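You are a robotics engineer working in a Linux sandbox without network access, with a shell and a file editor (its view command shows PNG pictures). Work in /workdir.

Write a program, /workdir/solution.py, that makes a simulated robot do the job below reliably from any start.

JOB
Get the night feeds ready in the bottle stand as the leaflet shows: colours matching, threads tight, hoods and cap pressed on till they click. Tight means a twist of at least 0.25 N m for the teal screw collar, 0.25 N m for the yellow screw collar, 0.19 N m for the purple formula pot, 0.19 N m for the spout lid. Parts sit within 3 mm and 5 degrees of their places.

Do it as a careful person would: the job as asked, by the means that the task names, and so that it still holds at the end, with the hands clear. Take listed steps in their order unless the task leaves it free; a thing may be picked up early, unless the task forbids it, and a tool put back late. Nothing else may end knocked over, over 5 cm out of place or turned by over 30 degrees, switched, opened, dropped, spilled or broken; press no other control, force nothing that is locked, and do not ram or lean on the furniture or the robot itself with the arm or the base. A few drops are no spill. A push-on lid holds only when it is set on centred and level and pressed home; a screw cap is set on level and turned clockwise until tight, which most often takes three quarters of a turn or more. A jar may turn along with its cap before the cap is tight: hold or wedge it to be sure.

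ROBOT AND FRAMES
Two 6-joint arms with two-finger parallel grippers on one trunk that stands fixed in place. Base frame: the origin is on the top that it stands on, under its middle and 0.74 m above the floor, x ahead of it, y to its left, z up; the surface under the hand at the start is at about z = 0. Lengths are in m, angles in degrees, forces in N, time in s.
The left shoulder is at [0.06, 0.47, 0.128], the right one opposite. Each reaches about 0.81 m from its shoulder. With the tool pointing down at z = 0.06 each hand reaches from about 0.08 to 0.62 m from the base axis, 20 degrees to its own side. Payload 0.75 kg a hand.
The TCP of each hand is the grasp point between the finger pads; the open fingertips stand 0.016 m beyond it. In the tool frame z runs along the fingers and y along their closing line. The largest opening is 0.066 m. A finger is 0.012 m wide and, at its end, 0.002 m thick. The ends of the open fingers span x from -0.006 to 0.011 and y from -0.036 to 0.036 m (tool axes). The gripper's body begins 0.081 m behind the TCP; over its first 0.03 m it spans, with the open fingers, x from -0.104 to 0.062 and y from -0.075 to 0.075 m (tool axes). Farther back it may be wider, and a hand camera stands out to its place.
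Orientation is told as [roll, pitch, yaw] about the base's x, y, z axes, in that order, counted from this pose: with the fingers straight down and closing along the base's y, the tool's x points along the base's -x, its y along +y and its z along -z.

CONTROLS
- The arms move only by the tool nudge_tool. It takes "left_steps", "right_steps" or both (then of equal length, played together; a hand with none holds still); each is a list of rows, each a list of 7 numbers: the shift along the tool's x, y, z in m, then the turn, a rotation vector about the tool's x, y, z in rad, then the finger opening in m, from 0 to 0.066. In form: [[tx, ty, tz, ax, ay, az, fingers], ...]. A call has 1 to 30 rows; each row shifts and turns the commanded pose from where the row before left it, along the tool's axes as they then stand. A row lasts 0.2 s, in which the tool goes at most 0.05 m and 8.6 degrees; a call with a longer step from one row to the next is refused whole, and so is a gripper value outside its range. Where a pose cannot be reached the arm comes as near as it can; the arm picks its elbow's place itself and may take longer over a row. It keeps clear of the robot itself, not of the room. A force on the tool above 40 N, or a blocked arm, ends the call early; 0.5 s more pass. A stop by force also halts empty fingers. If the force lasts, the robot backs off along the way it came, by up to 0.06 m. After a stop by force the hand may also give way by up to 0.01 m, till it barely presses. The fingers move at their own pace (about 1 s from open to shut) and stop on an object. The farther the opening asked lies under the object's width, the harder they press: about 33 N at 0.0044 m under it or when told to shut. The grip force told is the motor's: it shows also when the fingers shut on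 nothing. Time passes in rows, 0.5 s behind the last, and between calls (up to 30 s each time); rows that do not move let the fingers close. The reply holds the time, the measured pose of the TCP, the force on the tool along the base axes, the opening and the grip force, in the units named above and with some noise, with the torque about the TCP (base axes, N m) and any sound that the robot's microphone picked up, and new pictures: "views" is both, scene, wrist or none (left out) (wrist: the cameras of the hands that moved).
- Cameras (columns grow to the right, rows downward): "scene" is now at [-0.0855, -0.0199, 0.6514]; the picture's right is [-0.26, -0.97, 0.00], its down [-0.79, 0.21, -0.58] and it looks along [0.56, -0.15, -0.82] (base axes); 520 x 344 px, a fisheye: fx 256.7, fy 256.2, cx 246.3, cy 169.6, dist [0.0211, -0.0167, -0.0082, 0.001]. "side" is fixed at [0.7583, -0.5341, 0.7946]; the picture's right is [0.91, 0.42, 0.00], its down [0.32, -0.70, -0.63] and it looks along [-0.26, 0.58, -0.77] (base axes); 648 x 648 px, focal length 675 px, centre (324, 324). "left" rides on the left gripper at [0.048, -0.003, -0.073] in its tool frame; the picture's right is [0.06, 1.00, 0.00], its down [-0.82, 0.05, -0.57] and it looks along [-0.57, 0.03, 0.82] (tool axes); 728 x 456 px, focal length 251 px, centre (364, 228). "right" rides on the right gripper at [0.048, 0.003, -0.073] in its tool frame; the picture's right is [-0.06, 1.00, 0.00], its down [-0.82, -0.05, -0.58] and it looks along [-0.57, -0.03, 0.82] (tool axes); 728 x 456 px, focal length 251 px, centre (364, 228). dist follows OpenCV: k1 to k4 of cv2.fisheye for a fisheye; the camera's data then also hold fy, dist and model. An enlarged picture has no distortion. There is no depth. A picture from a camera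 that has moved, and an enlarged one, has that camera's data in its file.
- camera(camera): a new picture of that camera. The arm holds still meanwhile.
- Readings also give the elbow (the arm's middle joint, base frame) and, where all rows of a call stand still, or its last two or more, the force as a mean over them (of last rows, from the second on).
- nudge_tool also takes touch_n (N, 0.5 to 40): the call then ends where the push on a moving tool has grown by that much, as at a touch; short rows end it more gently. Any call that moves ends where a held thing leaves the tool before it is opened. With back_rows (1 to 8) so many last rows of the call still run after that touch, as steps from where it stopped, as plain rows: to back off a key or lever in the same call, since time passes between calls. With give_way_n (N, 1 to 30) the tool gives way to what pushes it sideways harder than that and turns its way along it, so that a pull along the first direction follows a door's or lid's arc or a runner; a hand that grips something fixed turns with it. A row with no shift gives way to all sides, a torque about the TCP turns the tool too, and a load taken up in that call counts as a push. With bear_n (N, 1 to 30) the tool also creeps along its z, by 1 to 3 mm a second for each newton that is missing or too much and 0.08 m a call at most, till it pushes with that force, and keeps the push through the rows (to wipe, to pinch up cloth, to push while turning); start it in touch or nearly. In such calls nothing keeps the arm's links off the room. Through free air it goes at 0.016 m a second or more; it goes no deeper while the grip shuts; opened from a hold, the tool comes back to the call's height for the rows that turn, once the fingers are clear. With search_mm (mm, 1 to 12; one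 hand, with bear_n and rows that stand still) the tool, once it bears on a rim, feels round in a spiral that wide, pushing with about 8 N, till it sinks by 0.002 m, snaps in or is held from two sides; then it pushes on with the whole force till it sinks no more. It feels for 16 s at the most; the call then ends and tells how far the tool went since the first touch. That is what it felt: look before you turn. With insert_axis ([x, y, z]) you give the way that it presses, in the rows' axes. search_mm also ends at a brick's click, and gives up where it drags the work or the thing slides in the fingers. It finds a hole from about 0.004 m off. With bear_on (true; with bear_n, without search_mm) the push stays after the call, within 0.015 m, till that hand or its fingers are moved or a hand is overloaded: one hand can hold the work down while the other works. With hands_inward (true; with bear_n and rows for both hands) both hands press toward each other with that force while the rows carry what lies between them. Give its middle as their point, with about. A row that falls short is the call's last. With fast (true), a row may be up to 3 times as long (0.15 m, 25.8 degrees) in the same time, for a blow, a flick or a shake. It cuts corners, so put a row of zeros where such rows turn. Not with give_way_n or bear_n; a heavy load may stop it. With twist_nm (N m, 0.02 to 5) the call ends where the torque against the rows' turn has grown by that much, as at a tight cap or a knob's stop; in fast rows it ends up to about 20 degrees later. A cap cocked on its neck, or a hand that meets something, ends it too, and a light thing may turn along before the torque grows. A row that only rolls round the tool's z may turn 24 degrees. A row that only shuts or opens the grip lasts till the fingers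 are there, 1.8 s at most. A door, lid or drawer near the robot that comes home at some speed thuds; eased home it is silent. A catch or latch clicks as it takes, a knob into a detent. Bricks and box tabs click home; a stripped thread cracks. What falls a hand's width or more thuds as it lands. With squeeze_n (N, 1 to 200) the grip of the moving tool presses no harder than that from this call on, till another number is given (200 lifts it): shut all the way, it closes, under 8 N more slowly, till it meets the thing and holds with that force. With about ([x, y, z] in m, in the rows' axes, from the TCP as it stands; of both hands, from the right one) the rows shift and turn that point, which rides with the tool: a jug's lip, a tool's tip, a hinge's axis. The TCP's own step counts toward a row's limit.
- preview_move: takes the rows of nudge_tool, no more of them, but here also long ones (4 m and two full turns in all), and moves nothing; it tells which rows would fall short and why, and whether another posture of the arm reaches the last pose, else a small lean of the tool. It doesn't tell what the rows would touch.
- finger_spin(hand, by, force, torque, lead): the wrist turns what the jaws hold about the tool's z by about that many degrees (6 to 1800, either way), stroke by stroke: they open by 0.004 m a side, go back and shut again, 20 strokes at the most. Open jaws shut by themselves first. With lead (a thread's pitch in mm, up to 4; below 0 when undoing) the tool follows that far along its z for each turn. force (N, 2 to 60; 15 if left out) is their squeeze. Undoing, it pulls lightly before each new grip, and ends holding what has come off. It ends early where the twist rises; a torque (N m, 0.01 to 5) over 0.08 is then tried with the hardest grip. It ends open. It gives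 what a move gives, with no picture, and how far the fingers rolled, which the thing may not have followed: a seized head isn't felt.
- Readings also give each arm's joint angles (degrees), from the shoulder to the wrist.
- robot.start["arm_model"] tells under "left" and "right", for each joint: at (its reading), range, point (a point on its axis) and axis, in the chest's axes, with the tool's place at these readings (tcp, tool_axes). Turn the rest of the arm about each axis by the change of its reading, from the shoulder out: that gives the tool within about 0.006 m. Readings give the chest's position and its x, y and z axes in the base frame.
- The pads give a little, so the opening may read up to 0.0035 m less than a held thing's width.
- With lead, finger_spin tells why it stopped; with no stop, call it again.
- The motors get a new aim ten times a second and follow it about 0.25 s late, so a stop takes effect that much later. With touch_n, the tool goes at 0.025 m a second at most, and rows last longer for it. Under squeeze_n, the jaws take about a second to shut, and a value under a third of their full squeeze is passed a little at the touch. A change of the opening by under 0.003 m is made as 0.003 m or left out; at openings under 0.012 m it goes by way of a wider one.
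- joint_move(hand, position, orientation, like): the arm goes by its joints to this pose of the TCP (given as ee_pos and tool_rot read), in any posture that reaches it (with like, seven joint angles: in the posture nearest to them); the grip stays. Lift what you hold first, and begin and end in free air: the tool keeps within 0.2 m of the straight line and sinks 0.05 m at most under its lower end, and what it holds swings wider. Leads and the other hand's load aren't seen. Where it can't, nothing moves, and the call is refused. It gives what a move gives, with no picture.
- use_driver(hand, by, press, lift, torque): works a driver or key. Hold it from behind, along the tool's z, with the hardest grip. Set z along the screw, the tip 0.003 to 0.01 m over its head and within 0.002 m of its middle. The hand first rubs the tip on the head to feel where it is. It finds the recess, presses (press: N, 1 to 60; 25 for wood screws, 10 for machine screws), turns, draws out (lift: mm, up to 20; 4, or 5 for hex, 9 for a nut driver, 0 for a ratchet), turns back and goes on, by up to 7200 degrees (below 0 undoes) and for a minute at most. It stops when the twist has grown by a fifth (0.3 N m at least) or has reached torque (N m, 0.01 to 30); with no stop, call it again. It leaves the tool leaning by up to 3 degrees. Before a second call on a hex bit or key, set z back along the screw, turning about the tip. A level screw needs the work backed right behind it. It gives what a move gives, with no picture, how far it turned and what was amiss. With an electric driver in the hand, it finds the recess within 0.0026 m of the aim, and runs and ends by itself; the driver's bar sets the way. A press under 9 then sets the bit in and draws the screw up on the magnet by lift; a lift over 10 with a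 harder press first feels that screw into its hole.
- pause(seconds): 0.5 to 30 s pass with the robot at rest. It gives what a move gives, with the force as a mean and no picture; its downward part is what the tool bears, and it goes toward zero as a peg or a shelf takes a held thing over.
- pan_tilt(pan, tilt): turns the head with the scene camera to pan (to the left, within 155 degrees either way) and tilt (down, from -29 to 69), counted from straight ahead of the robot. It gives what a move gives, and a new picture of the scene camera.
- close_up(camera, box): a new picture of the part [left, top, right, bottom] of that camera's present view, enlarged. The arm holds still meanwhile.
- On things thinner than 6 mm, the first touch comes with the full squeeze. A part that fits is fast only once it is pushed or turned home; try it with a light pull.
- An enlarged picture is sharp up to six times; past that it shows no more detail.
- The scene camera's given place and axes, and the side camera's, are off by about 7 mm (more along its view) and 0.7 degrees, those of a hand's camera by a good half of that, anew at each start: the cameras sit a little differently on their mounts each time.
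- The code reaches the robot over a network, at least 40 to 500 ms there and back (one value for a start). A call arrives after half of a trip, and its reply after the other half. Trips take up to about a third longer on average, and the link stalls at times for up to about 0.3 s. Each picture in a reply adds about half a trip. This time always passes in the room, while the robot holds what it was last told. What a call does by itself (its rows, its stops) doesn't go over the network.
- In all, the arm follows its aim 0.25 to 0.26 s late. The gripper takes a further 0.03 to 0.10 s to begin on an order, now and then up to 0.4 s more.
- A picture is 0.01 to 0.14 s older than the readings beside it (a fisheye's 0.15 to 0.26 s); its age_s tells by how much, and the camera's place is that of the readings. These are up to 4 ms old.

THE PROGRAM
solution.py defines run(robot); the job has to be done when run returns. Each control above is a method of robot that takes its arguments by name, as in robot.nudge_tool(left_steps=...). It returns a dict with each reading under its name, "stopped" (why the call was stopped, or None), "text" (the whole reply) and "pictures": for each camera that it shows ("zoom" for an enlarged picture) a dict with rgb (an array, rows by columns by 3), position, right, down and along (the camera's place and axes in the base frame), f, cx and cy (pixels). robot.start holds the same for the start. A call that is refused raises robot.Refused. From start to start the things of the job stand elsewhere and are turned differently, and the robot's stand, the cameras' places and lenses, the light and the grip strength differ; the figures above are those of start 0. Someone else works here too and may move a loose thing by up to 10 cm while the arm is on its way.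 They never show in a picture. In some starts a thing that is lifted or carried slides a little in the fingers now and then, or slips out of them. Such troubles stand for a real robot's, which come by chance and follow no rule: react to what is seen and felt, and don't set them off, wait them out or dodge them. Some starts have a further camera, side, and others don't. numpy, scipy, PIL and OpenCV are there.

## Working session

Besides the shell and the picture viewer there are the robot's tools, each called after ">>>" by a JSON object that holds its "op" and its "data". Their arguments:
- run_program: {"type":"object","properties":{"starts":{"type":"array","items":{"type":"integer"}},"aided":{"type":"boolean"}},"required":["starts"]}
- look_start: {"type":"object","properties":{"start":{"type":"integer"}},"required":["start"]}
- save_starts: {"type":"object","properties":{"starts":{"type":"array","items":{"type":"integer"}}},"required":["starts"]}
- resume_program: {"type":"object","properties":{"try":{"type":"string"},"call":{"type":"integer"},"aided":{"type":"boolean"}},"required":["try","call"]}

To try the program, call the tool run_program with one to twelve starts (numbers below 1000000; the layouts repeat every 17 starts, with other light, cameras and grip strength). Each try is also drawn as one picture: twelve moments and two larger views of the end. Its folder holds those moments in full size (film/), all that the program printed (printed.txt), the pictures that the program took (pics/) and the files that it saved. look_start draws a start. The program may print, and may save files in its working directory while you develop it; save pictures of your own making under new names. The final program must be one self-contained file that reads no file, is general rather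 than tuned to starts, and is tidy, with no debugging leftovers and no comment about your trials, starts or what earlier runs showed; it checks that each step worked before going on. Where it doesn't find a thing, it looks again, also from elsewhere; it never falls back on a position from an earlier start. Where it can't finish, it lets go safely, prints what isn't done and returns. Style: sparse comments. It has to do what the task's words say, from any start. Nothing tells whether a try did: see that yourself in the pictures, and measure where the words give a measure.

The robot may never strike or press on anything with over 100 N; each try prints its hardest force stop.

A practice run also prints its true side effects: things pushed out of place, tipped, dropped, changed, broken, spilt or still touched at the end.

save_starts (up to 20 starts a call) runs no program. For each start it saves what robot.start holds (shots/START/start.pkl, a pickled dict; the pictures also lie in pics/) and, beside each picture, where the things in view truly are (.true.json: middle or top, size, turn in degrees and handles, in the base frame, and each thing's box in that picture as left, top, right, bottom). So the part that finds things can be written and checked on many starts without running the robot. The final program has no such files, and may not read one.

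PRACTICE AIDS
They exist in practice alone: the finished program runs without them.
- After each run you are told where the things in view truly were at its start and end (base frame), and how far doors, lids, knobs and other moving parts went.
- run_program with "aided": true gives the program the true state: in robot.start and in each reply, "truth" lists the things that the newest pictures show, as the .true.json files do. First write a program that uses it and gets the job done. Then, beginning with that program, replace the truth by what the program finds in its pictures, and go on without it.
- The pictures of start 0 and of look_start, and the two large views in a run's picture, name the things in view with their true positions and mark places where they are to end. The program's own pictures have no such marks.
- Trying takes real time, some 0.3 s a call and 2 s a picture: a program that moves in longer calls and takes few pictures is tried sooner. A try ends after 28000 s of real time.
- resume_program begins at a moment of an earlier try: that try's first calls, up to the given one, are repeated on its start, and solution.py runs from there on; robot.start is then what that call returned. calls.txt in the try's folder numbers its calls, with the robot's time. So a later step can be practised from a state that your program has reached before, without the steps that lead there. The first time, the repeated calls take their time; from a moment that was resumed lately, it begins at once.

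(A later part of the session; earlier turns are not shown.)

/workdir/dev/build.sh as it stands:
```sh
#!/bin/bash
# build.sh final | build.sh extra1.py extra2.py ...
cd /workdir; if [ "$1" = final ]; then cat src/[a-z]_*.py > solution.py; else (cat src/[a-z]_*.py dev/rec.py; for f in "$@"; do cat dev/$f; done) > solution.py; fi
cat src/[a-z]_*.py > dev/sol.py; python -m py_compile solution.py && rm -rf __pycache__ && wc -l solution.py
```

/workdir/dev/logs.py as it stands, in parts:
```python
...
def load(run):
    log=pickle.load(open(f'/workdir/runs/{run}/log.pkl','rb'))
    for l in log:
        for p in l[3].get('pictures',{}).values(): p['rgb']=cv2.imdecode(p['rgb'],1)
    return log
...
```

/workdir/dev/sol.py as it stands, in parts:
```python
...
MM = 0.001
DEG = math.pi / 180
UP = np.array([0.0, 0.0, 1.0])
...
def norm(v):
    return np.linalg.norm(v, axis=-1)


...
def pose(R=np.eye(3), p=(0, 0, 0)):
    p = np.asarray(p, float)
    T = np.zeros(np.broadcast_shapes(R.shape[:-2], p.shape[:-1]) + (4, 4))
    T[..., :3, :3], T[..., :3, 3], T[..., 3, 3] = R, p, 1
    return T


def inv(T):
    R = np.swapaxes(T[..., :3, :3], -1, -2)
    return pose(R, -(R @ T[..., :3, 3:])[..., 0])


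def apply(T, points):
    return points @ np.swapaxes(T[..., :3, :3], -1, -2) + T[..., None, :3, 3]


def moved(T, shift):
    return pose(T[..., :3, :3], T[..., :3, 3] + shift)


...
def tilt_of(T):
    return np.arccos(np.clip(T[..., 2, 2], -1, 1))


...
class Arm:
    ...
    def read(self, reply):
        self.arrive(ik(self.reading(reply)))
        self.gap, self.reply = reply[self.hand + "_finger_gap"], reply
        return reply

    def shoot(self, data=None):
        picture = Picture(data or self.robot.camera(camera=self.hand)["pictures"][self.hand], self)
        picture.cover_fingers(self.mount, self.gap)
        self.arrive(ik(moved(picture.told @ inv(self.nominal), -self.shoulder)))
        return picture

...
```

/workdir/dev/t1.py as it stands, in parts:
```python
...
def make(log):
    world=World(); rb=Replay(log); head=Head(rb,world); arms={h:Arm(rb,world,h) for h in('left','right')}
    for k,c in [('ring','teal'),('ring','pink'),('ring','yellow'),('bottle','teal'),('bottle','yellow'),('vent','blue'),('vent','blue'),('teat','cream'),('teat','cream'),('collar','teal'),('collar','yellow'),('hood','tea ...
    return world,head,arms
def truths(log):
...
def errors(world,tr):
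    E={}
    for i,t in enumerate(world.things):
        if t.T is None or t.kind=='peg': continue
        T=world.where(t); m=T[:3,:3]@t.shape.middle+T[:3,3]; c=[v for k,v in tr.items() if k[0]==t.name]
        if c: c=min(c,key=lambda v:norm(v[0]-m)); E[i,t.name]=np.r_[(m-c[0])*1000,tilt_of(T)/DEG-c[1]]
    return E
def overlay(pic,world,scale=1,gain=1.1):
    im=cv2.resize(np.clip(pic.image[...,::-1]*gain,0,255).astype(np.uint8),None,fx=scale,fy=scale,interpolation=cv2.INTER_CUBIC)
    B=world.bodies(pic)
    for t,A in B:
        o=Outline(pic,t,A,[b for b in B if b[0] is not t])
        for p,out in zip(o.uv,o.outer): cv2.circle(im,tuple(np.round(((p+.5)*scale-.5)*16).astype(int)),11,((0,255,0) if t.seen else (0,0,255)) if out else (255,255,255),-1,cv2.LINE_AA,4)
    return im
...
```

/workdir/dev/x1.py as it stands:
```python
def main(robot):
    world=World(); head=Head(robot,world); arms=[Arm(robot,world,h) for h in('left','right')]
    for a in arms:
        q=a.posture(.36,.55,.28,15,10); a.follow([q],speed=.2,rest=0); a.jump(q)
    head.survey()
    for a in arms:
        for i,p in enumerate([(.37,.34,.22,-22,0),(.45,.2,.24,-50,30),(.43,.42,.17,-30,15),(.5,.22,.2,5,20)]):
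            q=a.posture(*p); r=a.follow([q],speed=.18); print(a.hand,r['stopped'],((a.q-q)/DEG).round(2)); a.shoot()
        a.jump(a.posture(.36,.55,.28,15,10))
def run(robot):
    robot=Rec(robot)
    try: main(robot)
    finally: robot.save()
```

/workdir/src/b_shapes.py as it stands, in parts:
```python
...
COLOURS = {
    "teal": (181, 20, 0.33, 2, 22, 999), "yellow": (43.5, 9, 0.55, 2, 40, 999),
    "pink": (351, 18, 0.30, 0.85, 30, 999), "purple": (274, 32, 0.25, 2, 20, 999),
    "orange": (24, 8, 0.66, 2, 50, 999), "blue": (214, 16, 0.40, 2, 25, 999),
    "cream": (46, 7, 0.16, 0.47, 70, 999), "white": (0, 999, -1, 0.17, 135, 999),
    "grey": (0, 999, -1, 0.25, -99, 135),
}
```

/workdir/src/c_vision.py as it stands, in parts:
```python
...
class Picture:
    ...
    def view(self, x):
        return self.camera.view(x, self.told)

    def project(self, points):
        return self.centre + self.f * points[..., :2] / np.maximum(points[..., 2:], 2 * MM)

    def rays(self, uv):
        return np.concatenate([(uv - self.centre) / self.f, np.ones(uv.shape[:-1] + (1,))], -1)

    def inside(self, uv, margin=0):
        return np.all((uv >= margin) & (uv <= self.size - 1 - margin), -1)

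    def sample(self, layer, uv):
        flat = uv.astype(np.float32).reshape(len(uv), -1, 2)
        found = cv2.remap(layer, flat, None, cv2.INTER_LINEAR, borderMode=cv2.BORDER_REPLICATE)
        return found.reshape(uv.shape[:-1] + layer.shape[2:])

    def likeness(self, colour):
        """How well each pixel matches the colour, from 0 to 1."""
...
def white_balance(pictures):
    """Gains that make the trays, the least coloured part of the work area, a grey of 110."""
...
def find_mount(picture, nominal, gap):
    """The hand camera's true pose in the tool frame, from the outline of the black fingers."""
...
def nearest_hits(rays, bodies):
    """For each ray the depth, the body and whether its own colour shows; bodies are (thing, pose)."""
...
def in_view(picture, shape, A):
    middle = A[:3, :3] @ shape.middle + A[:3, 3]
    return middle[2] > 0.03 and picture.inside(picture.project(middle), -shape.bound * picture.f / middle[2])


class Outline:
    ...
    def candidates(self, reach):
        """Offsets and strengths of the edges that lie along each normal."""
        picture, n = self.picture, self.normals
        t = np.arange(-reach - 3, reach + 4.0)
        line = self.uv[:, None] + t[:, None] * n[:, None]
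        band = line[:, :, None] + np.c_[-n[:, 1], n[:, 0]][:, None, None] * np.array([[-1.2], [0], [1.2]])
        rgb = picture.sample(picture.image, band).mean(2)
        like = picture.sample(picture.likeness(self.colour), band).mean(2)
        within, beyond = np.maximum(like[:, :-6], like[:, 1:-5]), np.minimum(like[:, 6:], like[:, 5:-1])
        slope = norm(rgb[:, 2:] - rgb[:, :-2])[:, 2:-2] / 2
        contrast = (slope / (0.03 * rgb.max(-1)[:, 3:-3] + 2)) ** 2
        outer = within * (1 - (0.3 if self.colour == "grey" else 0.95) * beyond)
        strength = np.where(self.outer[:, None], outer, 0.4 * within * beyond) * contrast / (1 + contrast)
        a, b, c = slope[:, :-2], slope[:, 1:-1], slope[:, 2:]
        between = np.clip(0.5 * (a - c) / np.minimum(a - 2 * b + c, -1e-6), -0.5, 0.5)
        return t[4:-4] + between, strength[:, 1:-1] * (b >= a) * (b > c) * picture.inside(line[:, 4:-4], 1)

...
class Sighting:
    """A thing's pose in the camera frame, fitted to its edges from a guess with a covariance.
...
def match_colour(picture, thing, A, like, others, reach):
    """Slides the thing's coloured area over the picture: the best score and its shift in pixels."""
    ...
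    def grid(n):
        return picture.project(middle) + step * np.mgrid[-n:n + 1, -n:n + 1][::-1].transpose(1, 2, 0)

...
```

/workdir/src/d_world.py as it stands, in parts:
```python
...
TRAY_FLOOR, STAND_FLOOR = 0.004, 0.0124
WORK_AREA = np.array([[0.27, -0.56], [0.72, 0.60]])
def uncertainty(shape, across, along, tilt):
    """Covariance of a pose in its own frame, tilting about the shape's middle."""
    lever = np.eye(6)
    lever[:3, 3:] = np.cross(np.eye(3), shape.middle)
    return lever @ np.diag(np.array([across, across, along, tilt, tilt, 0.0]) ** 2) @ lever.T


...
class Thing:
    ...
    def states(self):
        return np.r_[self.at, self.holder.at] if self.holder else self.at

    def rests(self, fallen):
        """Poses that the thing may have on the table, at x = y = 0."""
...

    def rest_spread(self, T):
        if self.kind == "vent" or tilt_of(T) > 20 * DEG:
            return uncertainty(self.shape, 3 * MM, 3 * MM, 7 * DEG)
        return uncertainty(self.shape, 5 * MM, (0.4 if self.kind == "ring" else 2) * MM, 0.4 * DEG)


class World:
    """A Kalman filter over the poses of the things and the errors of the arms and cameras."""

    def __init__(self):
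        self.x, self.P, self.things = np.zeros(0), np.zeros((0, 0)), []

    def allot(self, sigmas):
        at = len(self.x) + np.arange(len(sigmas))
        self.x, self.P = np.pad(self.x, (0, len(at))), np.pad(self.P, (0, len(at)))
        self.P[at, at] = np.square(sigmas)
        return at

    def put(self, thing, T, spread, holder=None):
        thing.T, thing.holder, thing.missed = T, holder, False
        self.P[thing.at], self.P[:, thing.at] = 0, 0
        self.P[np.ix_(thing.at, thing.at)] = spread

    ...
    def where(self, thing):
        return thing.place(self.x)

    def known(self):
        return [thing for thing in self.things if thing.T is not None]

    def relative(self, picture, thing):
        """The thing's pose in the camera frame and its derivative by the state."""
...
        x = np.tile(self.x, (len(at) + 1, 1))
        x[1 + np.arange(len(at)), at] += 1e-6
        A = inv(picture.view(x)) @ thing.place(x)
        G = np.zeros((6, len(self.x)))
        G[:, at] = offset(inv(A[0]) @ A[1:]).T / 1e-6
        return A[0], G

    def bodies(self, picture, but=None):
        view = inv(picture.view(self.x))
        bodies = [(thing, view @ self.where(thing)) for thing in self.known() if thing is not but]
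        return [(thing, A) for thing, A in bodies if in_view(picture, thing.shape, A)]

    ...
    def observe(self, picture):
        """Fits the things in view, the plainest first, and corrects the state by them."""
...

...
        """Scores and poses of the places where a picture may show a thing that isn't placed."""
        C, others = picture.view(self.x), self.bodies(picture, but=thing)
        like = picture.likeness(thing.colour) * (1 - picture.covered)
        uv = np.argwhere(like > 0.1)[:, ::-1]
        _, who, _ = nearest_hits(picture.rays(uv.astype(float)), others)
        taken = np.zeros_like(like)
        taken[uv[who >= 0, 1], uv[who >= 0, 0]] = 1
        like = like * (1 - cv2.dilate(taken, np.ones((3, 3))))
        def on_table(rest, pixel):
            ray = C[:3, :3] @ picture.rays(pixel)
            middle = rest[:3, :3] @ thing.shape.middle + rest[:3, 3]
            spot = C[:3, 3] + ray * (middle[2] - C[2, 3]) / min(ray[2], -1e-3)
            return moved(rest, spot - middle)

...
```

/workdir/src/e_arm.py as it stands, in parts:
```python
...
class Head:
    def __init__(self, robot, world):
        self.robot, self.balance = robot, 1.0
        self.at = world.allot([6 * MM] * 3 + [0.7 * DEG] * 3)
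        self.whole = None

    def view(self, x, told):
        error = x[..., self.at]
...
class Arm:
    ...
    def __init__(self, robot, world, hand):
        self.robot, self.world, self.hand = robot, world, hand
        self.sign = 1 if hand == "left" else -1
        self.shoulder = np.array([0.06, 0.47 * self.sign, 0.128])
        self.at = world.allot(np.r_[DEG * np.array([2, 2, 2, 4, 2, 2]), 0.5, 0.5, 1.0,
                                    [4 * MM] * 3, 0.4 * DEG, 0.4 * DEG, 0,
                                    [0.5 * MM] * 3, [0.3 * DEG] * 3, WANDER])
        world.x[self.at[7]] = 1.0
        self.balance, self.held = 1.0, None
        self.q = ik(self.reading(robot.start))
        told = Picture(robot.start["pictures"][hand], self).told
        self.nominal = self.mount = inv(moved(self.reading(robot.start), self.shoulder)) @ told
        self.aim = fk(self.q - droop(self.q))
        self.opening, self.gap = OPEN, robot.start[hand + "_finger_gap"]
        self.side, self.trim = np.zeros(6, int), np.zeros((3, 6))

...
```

View /workdir/dev/m.png

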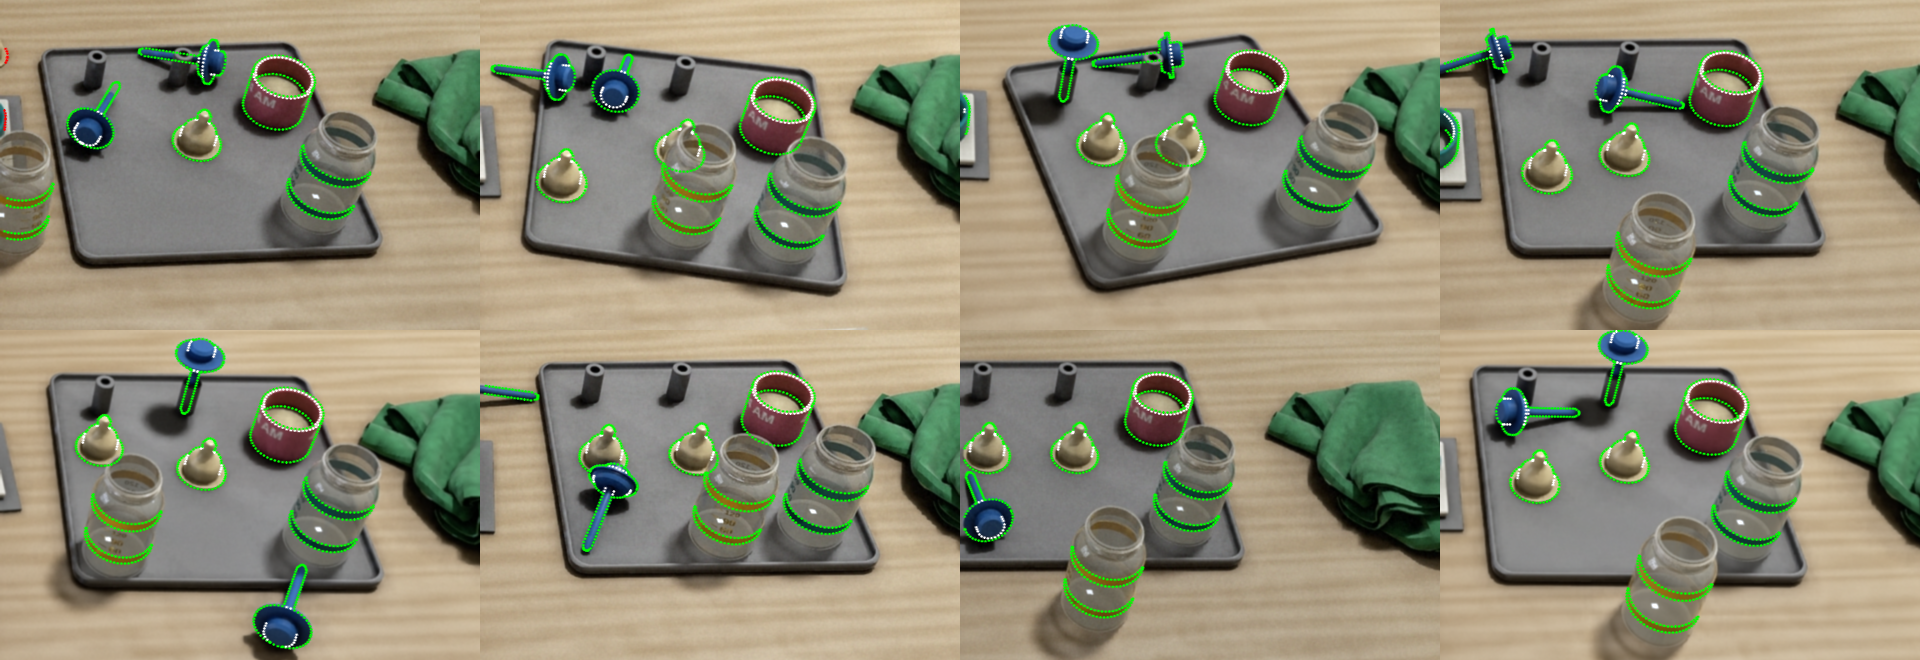

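```bash
cd /workdir/src && python - <<'EOF'
s=open('b_shapes.py').read()
s=s.replace('''    "grey": (0, 999, -1, 0.25, -99, 135),
}
''','''    "grey": (0, 999, -1, 0.19, -99, 150), "shaded cream": (42, 14, 0.10, 0.62, 40, 999),
    "shaded white": (0, 999, -1, 0.30, 40, 999), "wood": (33, 12, 0.22, 0.7, 30, 999),
}
''')
open('b_shapes.py','w').write(s)
s=open('c_vision.py').read()
s=s.replace('''        like = picture.sample(picture.likeness(self.colour), band).mean(2)
        within, beyond = np.maximum(like[:, :-6], like[:, 1:-5]), np.minimum(like[:, 6:], like[:, 5:-1])
''','''        shade = "shaded " + self.colour if "shaded " + self.colour in COLOURS else self.colour
        loose, like = [picture.sample(picture.likeness(c), band).mean(2) for c in (shade, self.colour)]
        within, beyond = np.maximum(loose[:, :-6], loose[:, 1:-5]), np.minimum(like[:, 6:], like[:, 5:-1])
''')
open('c_vision.py','w').write(s)
s=open('d_world.py').read()
a=s.index("    def candidates(self, picture, thing, fallen):")
s=s[:a]+'''    def on_table(self, picture, thing, rest, pixel, level=0.5):
        """The resting pose, slid so that the axis at this share of the height shows at the pixel."""
        C = picture.view(self.x)
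        ray = C[:3, :3] @ picture.rays(pixel)
        point = rest[:3, 2] * level * thing.shape.height + rest[:3, 3]
        return moved(rest, C[:3, 3] + ray * (point[2] - C[2, 3]) / min(ray[2], -1e-3) - point)

    def blobs(self, picture, thing, like, least, most):
        """Pixels of the patches of a mask that lie in the work area and have a fitting area."""
        _, _, sizes, centres = cv2.connectedComponentsWithStats((like > 0.5).astype(np.uint8))
        eye = picture.view(self.x)[:3, 3]
        for size, centre in zip(sizes[1:, cv2.CC_STAT_AREA], centres[1:]):
            spot = self.on_table(picture, thing, pose(), centre)[:3, 3]
            area = size * (norm(spot - eye) / picture.f / MM) ** 2
            if least < area < most and np.all((spot[:2] > WORK_AREA[0]) & (spot[:2] < WORK_AREA[1])):
                yield centre

    def floor_under(self, picture, T, radius):
        """The height of the top around a thing, or None where tray and table both show."""
        a = np.arange(32) * math.pi / 16
        around = np.c_[T[:2, 3] + (radius + 8 * MM) * np.c_[np.cos(a), np.sin(a)], 0 * a]
        uv = picture.project(apply(inv(picture.view(self.x)), around))
        grey, wood = [picture.sample(picture.likeness(c), uv).sum() for c in ("grey", "wood")]
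        return TRAY_FLOOR if grey > 2.5 * wood + 4 else 0.0 if wood > 4 * grey + 4 else None

    def unexplained(self, picture, like, others):
        uv = np.argwhere(like > 0.1)[:, ::-1]
        _, who, _ = nearest_hits(picture.rays(uv.astype(float)), others)
        taken = picture.covered.copy()
        taken[uv[who >= 0, 1], uv[who >= 0, 0]] = 1
        return like * (1 - cv2.dilate(taken, np.ones((3, 3))))

    def candidates(self, picture, thing, fallen):
        """Score, pose and covariance for each place where a picture may show the thing."""
        C, others, shape = picture.view(self.x), self.bodies(picture, but=thing), thing.shape
        like = self.unexplained(picture, picture.likeness(thing.colour), others)
        for centre in self.blobs(picture, thing, like, 80, 12000):
            tried = []
            for rest in thing.rests(fallen):
                A = inv(C) @ self.on_table(picture, thing, rest, centre)
                if in_view(picture, shape, A):
                    score, shift = match_colour(picture, thing, A, like, others, 0.7 * shape.bound)
                    tried.append((score, rest, centre + shift))
            for score, rest, pixel in sorted(tried, key=lambda t: -t[0])[:3]:
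                if score < 0.3:
                    break
                T = self.on_table(picture, thing, rest, pixel)
                if tilt_of(T) > 20 * DEG:
                    spread = uncertainty(shape, 3 * MM, 3 * MM, 7 * DEG)
                else:
                    floor = STAND_FLOOR if thing.kind == "ring" else self.floor_under(picture, T, shape.radius)
                    T = self.on_table(picture, thing, pose(p=UP * (2 * MM if floor is None else floor)), pixel)
                    loose = floor is None or thing.kind == "vent"
                    spread = uncertainty(shape, 5 * MM, (2 if loose else 0.3) * MM, (2 if loose else 0.3) * DEG)
                sighting = Sighting(picture, thing, inv(C) @ T, spread, others)
                whole = picture.inside(picture.project(apply(sighting.A, shape.skin))).mean()
                yield math.sqrt(score * sighting.support) * whole, C @ sighting.A, spread

    def search(self, pictures, wanted, fallen=False):
        """Places those of the wanted things that the pictures show, the surest first."""
        wanted, found = list(wanted), {}
        while wanted:
            for thing in wanted:
                if thing.name not in found:
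                    found[thing.name] = max([c for p in pictures for c in self.candidates(p, thing, fallen)],
                                            key=lambda c: c[0], default=(0, pose(), None))
            thing = max(wanted, key=lambda t: found[t.name][0])
            score, T, spread = found[thing.name]
            if score < 0.5:
                break
            thing.score = score
            self.put(thing, T, spread + uncertainty(thing.shape, 0.01, 0, 0))
            wanted.remove(thing)
            found = {name: best for name, best in found.items()
                     if name.split()[0] != thing.colour and norm(best[1][:3, 3] - T[:3, 3]) > 0.12}

    def search_pegs(self, pictures):
        """Pegs show by their dark bores, or by a vent that stands in them."""
        for peg in [thing for thing in self.things if thing.kind == "peg" and thing.T is None]:
            spread, rest = uncertainty(peg.shape, 2 * MM, 0.3 * MM, 0.3 * DEG), pose(p=UP * TRAY_FLOOR)
            found = [(1.0, moved(rest, self.where(vent)[:3, 3] * [1, 1, 0])) for vent in self.known()
                     if vent.kind == "vent" and vent.seat is None and tilt_of(self.where(vent)) < 15 * DEG]
            for picture in pictures:
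                C, others, value = picture.view(self.x), self.bodies(picture), picture.hsv[..., 2]
                size = int(13 * MM * picture.f / norm(C[:3, 3] - [0.58, -0.2, 0.04])) | 1
                dip = cv2.morphologyEx(value, cv2.MORPH_BLACKHAT, np.ones((size, size)))
                bores = self.unexplained(picture, 1.0 * (dip > 40) * (value < 55), others)
                for centre in self.blobs(picture, peg, bores, 12, 110):
                    A = inv(C) @ self.on_table(picture, peg, rest, centre, 1.0)
                    sighting = Sighting(picture, peg, A, spread, others)
                    found.append((sighting.support, C @ sighting.A))
            taken = [self.where(other)[:3, 3] for other in self.known() if other.kind == "peg"]
            found = [(s, T) for s, T in found if s > 0.55 and all(norm(T[:3, 3] - p) > 0.03 for p in taken)]
            if found:
                peg.score, T = max(found, key=lambda c: c[0])
                self.put(peg, T, spread + uncertainty(peg.shape, 0.01, 0, 0))


'''
a=s.index("    def rest_spread"); b=s.index("class World:")
s=s[:a].rstrip()+"\n\n\n"+s[b:]
open('d_world.py','w').write(s)
EOF
cd ../dev && ./build.sh x1.py && sed -i "s/('cap','orange')\]:/('cap','orange'),('peg','grey'),('peg','grey')]:/" t1.py && cat > t2.py <<'EOF'
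from t1 import *
from plot import grid
import sys
def aligned(world,tr):
    E=errors(world,tr); K=list(E); P=np.array([world.where(world.things[k[0]])[:3,3] for k in K]); V=np.array([E[k] for k in K])
    J=np.zeros((len(K),2,3)); J[:,0,0]=J[:,1,1]=1; J[:,0,2]=-P[:,1]; J[:,1,2]=P[:,0]-.5; J=J.reshape(-1,3); w=np.ones(len(J))
    for _ in range(5): x=np.linalg.lstsq(J*w[:,None],V[:,:2].ravel()*w,rcond=None)[0]; r=V[:,:2].ravel()-J@x; w=1/np.sqrt(1+r*r)
    V[:,:2]=r.reshape(-1,2); return dict(zip(K,V))
def show(E,lim): return 'rms',np.sqrt((np.array(list(E.values()))**2).mean(0)).round(1).tolist(),[(k[1],v.round().astype(int).tolist()) for k,v in E.items() if norm(v)>lim]
def process(s,verbose=True):
    log=load(f'010_start{s}'); world,head,arms=make(log); tr=truths(log); ims=[]
    shots=[l[3]['pictures']['zoom'] for l in log if l[1]=='close_up' and l[2]['camera']=='scene']
    head.balance=white_balance([Picture(x,head) for x in shots]); P=[Picture(x,head) for x in shots]
    t=time.time(); world.search(P,[t for t in world.things if t.kind!='peg']); world.search_pegs(P); dt=time.time()-t
    for p in P: world.observe(p); ims.append(overlay(p,world))
    print(s,round(dt),'missing',[t.name for t in world.things if t.T is None],'low',[(t.name,round(float(t.score),2)) for t in world.known() if t.score<.62],*show(aligned(world,tr),4.5))
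    pg=[world.where(t)[:3,3] for t in world.known() if t.kind=='peg']; out=[]
    for l in log:
        if l[1]=='camera':
            a=arms[l[2]['camera']]; d=l[3]['pictures'][a.hand]
            if np.isscalar(a.balance):
                a.balance=white_balance([a.shoot(d)]); a.mount,sup=find_mount(a.shoot(d),a.nominal,a.gap); out.append(f'[{a.hand} fingers {sup:.2f}]')
            p=a.shoot(d); world.observe(p); B=world.bodies(p); ims.append(overlay(p,world))
            out.append(f'{sum(t.seen for t,_ in B)}/{len(B)}'+''.join(f' ({t.name} {t.sighting.support:.2f})' for t,_ in B if t.missed))
    print('   ',*out,'pegs',norm(pg[0]-pg[-1]).round(4)); print('   ',*show(aligned(world,tr),2.5))
    return world,arms,ims
if __name__=='__main__':
    for s in map(int,sys.argv[1:]): world,arms,ims=process(s)
    grid([ims[i] for i in (3,5,7,9)],2,'m.png')
EOF
python t2.py 29 24 21 25 23 30 33 18
```

```text
993 solution.py
29 5 missing ['grey peg'] low [] rms [1.7, 2.4, 1.2, 2.5] [('blue vent', [4, -4, 2, 10]), ('blue vent', [5, -4, -4, 1])]
    [left fingers 0.95] 7/17 7/12 7/17 9/10 [right fingers 0.98] 5/17 (teal bottle 0.07) 7/15 3/18 7/9 pegs 0.0
    rms [0.9, 2.8, 0.7, 1.0] [('teal bottle', [-2, -5, 0, 0]), ('blue vent', [0, -3, 3, 4]), ('blue vent', [2, -3, 1, 1]), ('cream teat', [0, -3, 0, 0]), ('yellow collar', [1, 3, -1, 0]), ('yellow hood', [-1, 3, 0, 0]), ('pink base pot', [0, -4, 0, 1]), ('purple top pot', [-1, 4, 0, 0]), ('white lid', [0, 4, 0, 0])]
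24 4 missing [] low [('cream teat', 0.52)] rms [1.0, 3.3, 0.9, 0.4] [('teal bottle', [-1, -5, 0, 0]), ('blue vent', [4, -4, -3, 1]), ('purple top pot', [0, 5, 0, 0]), ('white lid', [0, 5, 0, 0])]Traceback (most recent call last):
  File "/workdir/dev/t2.py", line 28, in <module>
    for s in map(int,sys.argv[1:]): world,arms,ims=process(s)
                                                   ~~~~~~~^^^
  File "/workdir/dev/t2.py", line 23, in process
    p=a.shoot(d); world.observe(p); B=world.bodies(p); ims.append(overlay(p,world))
                  ~~~~~~~~~~~~~^^^
  File "/workdir/dev/sol.py", line 669, in observe
    sighting = Sighting(picture, thing, A, spread + loose, others)
  File "/workdir/dev/sol.py", line 469, in __init__
    line = Outline(picture, thing, guess, others)
  File "/workdir/dev/sol.py", line 428, in __init__
    & ((who == 0) & own)[:2].any(0) & ~picture.behind_fingers(seen))
                                       ~~~~~~~~~~~~~~~~~~~~~~^^^^^^
  File "/workdir/dev/sol.py", line 337, in behind_fingers
    return (self.sample(self.covered, self.project(points)) > 0.5) & ~between
            ~~~~~~~~~~~^^^^^^^^^^^^^^^^^^^^^^^^^^^^^^^^^^^^
  File "/workdir/dev/sol.py", line 314, in sample
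    flat = uv.astype(np.float32).reshape(len(uv), -1, 2)
ValueError: cannot reshape array of size 0 into shape (0,newaxis,2)
```

View /workdir/dev/m.png

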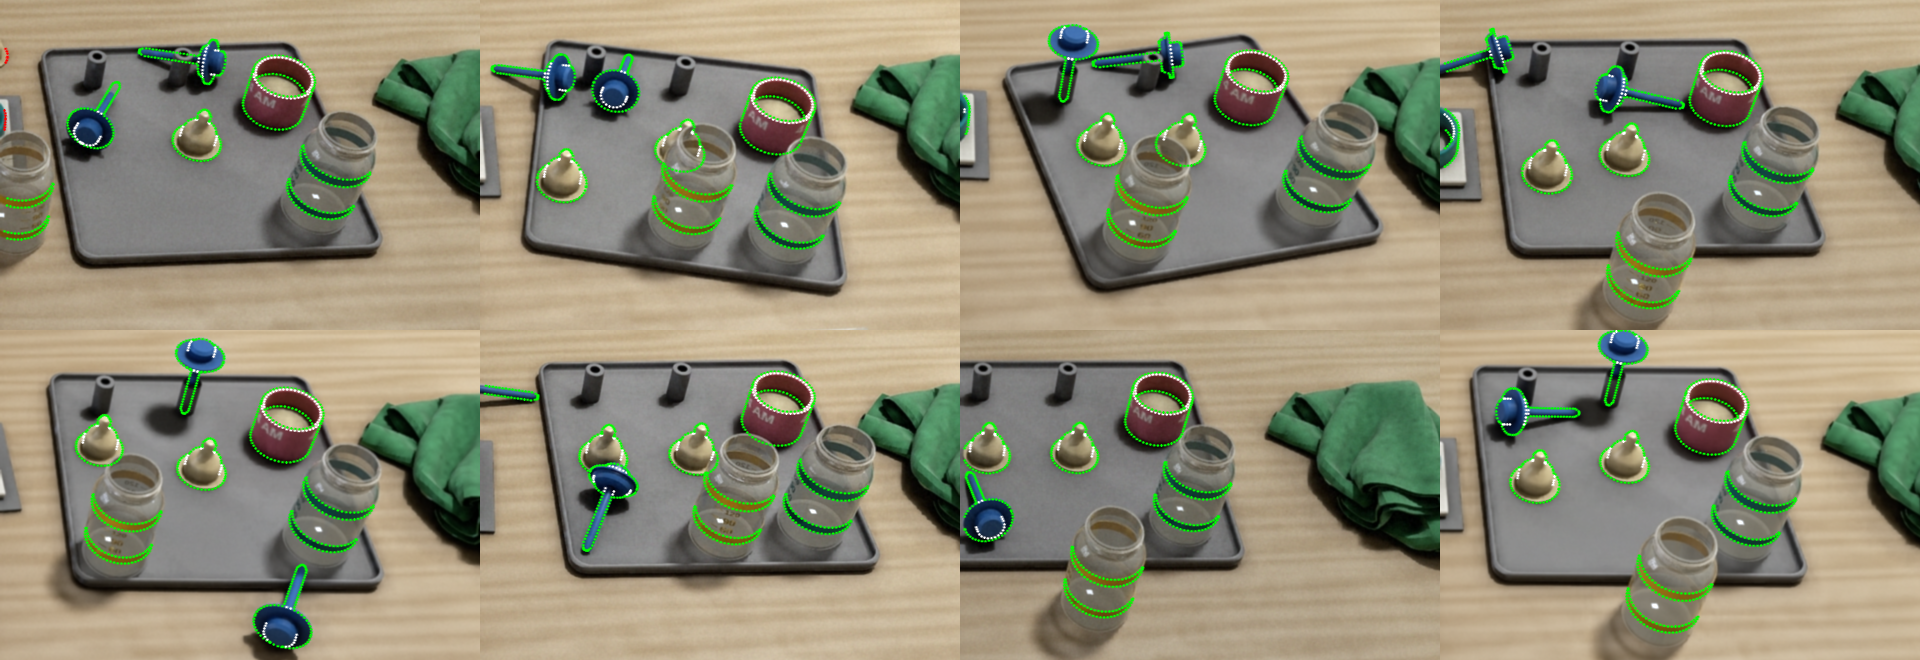

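```bash
cd /workdir/src && python - <<'EOF'
s=open('c_vision.py').read()
s=s.replace('''        flat = uv.astype(np.float32).reshape(len(uv), -1, 2)
''','''        if not len(uv):
            return np.zeros(uv.shape[:-1] + layer.shape[2:])
        flat = uv.astype(np.float32).reshape(len(uv), -1, 2)
''')
open('c_vision.py','w').write(s)
s=open('d_world.py').read()
s=s.replace('''        at = np.union1d(picture.camera.at, thing.states())
''','''        at = np.union1d(np.r_[picture.camera.at, picture.camera.swell], thing.states())
''').replace('''        G = np.zeros((6, len(self.x)))
''','''        middle = A[:, :3, :3] @ thing.shape.middle + A[:, :3, 3]
        pixels = picture.f * thing.shape.radius / norm(middle[0])
        A = moved(A, -middle * x[:, picture.camera.swell] / pixels)
        G = np.zeros((6, len(self.x)))
''')
open('d_world.py','w').write(s)
s=open('e_arm.py').read()
s=s.replace('''        self.whole = None

''','''        self.swell = world.allot([0.3])
        self.whole = None

''').replace('''        self.balance, self.held = 1.0, None
''','''        self.swell = world.allot([0.3])
        self.balance, self.held = 1.0, None
''')
open('e_arm.py','w').write(s)
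EOF
cd ../dev && ./build.sh x1.py && sed -i "s/print('   ',\*show(aligned(world,tr),2.5))/print('   ',*show(aligned(world,tr),2.5),'swell',world.x[np.r_[head.swell,arms['left'].swell,arms['right'].swell]].round(2))/" t2.py && python t2.py 29 24 21 25 23 30 33 18
```

```text
1000 solution.py
29 5 missing ['grey peg'] low [] rms [1.6, 1.9, 1.0, 2.5] [('blue vent', [4, -4, 2, 10]), ('blue vent', [5, -3, -4, 1])]
    [left fingers 0.95] 7/17 7/12 7/17 9/10 [right fingers 0.98] 5/18 (teal bottle 0.07) 7/15 3/18 7/9 pegs 0.0
    rms [0.5, 1.4, 0.8, 1.0] [('teal bottle', [-1, -2, 0, 0]), ('blue vent', [0, -2, 3, 4])] swell [-0.21 -0.25 -0.17]
24 4 missing [] low [('cream teat', 0.52)] rms [1.0, 3.6, 0.9, 0.4] [('teal bottle', [-1, -5, 0, 0]), ('blue vent', [3, -4, -3, 1]), ('cream teat', [1, -4, -2, 1]), ('yellow hood', [0, 5, 0, 0]), ('purple top pot', [0, 5, 0, 0]), ('white lid', [0, 5, 0, 0])]
    [left fingers 0.99] 8/19 6/14 7/18 9/11 [right fingers 0.99] 4/18 (teal bottle 0.00) 6/16 3/19 6/10 pegs 0.0814
    rms [0.4, 1.3, 0.4, 1.7] [('yellow ring', [0, 1, 0, 6]), ('blue vent', [1, -2, 1, 2])] swell [-0.19 -0.22 -0.23]
21 5 missing ['grey peg'] low [('blue vent', 0.59)] rms [0.7, 4.2, 0.4, 0.8] [('teal bottle', [-1, -6, 0, 0]), ('yellow collar', [0, 5, 0, 0]), ('yellow hood', [-1, 5, 1, 2]), ('purple top pot', [-1, 7, 0, 0]), ('white lid', [0, 7, 0, 0]), ('orange cap', [0, 5, 0, 0])]
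    [left fingers 0.92] 7/16 6/13 7/16 8/10 [right fingers 0.94] 5/16 (teal bottle 0.00) 8/16 5/18 7/9 pegs 0.0
    rms [0.7, 2.2, 0.3, 0.6] [('teal bottle', [-1, -3, 0, 0]), ('yellow collar', [1, 3, -1, 0]), ('yellow hood', [-1, 3, 1, 1]), ('purple top pot', [-1, 4, 0, 0]), ('white lid', [0, 3, 0, 0]), ('orange cap', [0, 3, 0, 0])] swell [-0.14 -0.11 -0.21]
25 4 missing [] low [] rms [0.6, 2.3, 0.5, 0.4] []
    [left fingers 0.98] 8/17 6/13 6/18 7/7 [right fingers 0.97] 5/18 (teal bottle 0.00) 6/16 4/17 5/10 pegs 0.0819
    rms [0.4, 0.4, 0.3, 0.4] [] swell [-0.29 -0.39 -0.22]
23 4 missing [] low [] rms [1.1, 2.1, 0.9, 0.6] [('blue vent', [4, -5, -4, 1])]
    [left fingers 0.99] 8/17 5/14 7/18 10/10 [right fingers 0.96] 5/18 (teal bottle 0.00) 6/16 6/18 6/9 pegs 0.0786
    rms [0.4, 0.7, 0.5, 1.4] [('yellow ring', [-1, 1, -1, 5]), ('blue vent', [0, -2, 1, 1])] swell [-0.29 -0.28 -0.3 ]
30 4 missing [] low [] rms [1.6, 3.2, 1.5, 0.8] [('teal bottle', [0, -5, 0, 0]), ('yellow bottle', [-1, -4, 0, 0]), ('blue vent', [5, -4, -5, 2]), ('blue vent', [-5, -2, 3, 3]), ('pink base pot', [1, -5, 0, 1])]
    [left fingers 0.96] 8/18 7/14 7/18 9/11 [right fingers 0.96] 6/18 (teal bottle 0.00) 6/16 4/19 6/11 pegs 0.0816
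    rms [0.4, 0.9, 0.4, 0.5] [] swell [-0.26 -0.17 -0.23]
33 4 missing [] low [] rms [2.1, 1.2, 2.4, 0.6] [('blue vent', [6, 0, -7, 1]), ('blue vent', [5, 0, -7, -2])]
    [left fingers 0.98] 9/19 8/13 7/19 8/12 [right fingers 1.00] 3/14 (teal bottle 0.26) 6/19 (teal bottle 0.00) 3/16 4/7 pegs 0.0776
    rms [0.4, 0.4, 0.3, 0.3] [] swell [-0.31 -0.31 -0.3 ]
18 5 missing [] low [] rms [0.8, 4.9, 0.2, 0.8] [('teal bottle', [-1, -6, 0, 0]), ('yellow bottle', [-2, -5, 0, 0]), ('yellow collar', [0, 6, 0, 0]), ('teal hood', [0, 5, 0, 0]), ('yellow hood', [-1, 6, 1, 2]), ('pink base pot', [1, -5, 0, 1]), ('purple top pot', [-1, 8, 0, 0]), ('white lid', [0, 8, 0, 0]), ('orange cap', [0, 5, 0, 0])]
    [left fingers 0.99] 8/17 5/13 7/18 6/6 [right fingers 0.99] 4/15 (teal bottle 0.00) 7/17 4/16 6/9 pegs 0.0809
    rms [0.4, 2.0, 0.5, 0.6] [('teal bottle', [0, -2, 0, 0]), ('yellow hood', [-1, 2, 1, 1]), ('purple top pot', [0, 3, 0, 0]), ('white lid', [0, 3, 0, 0])] swell [-0.09 -0.1  -0.2 ]
```

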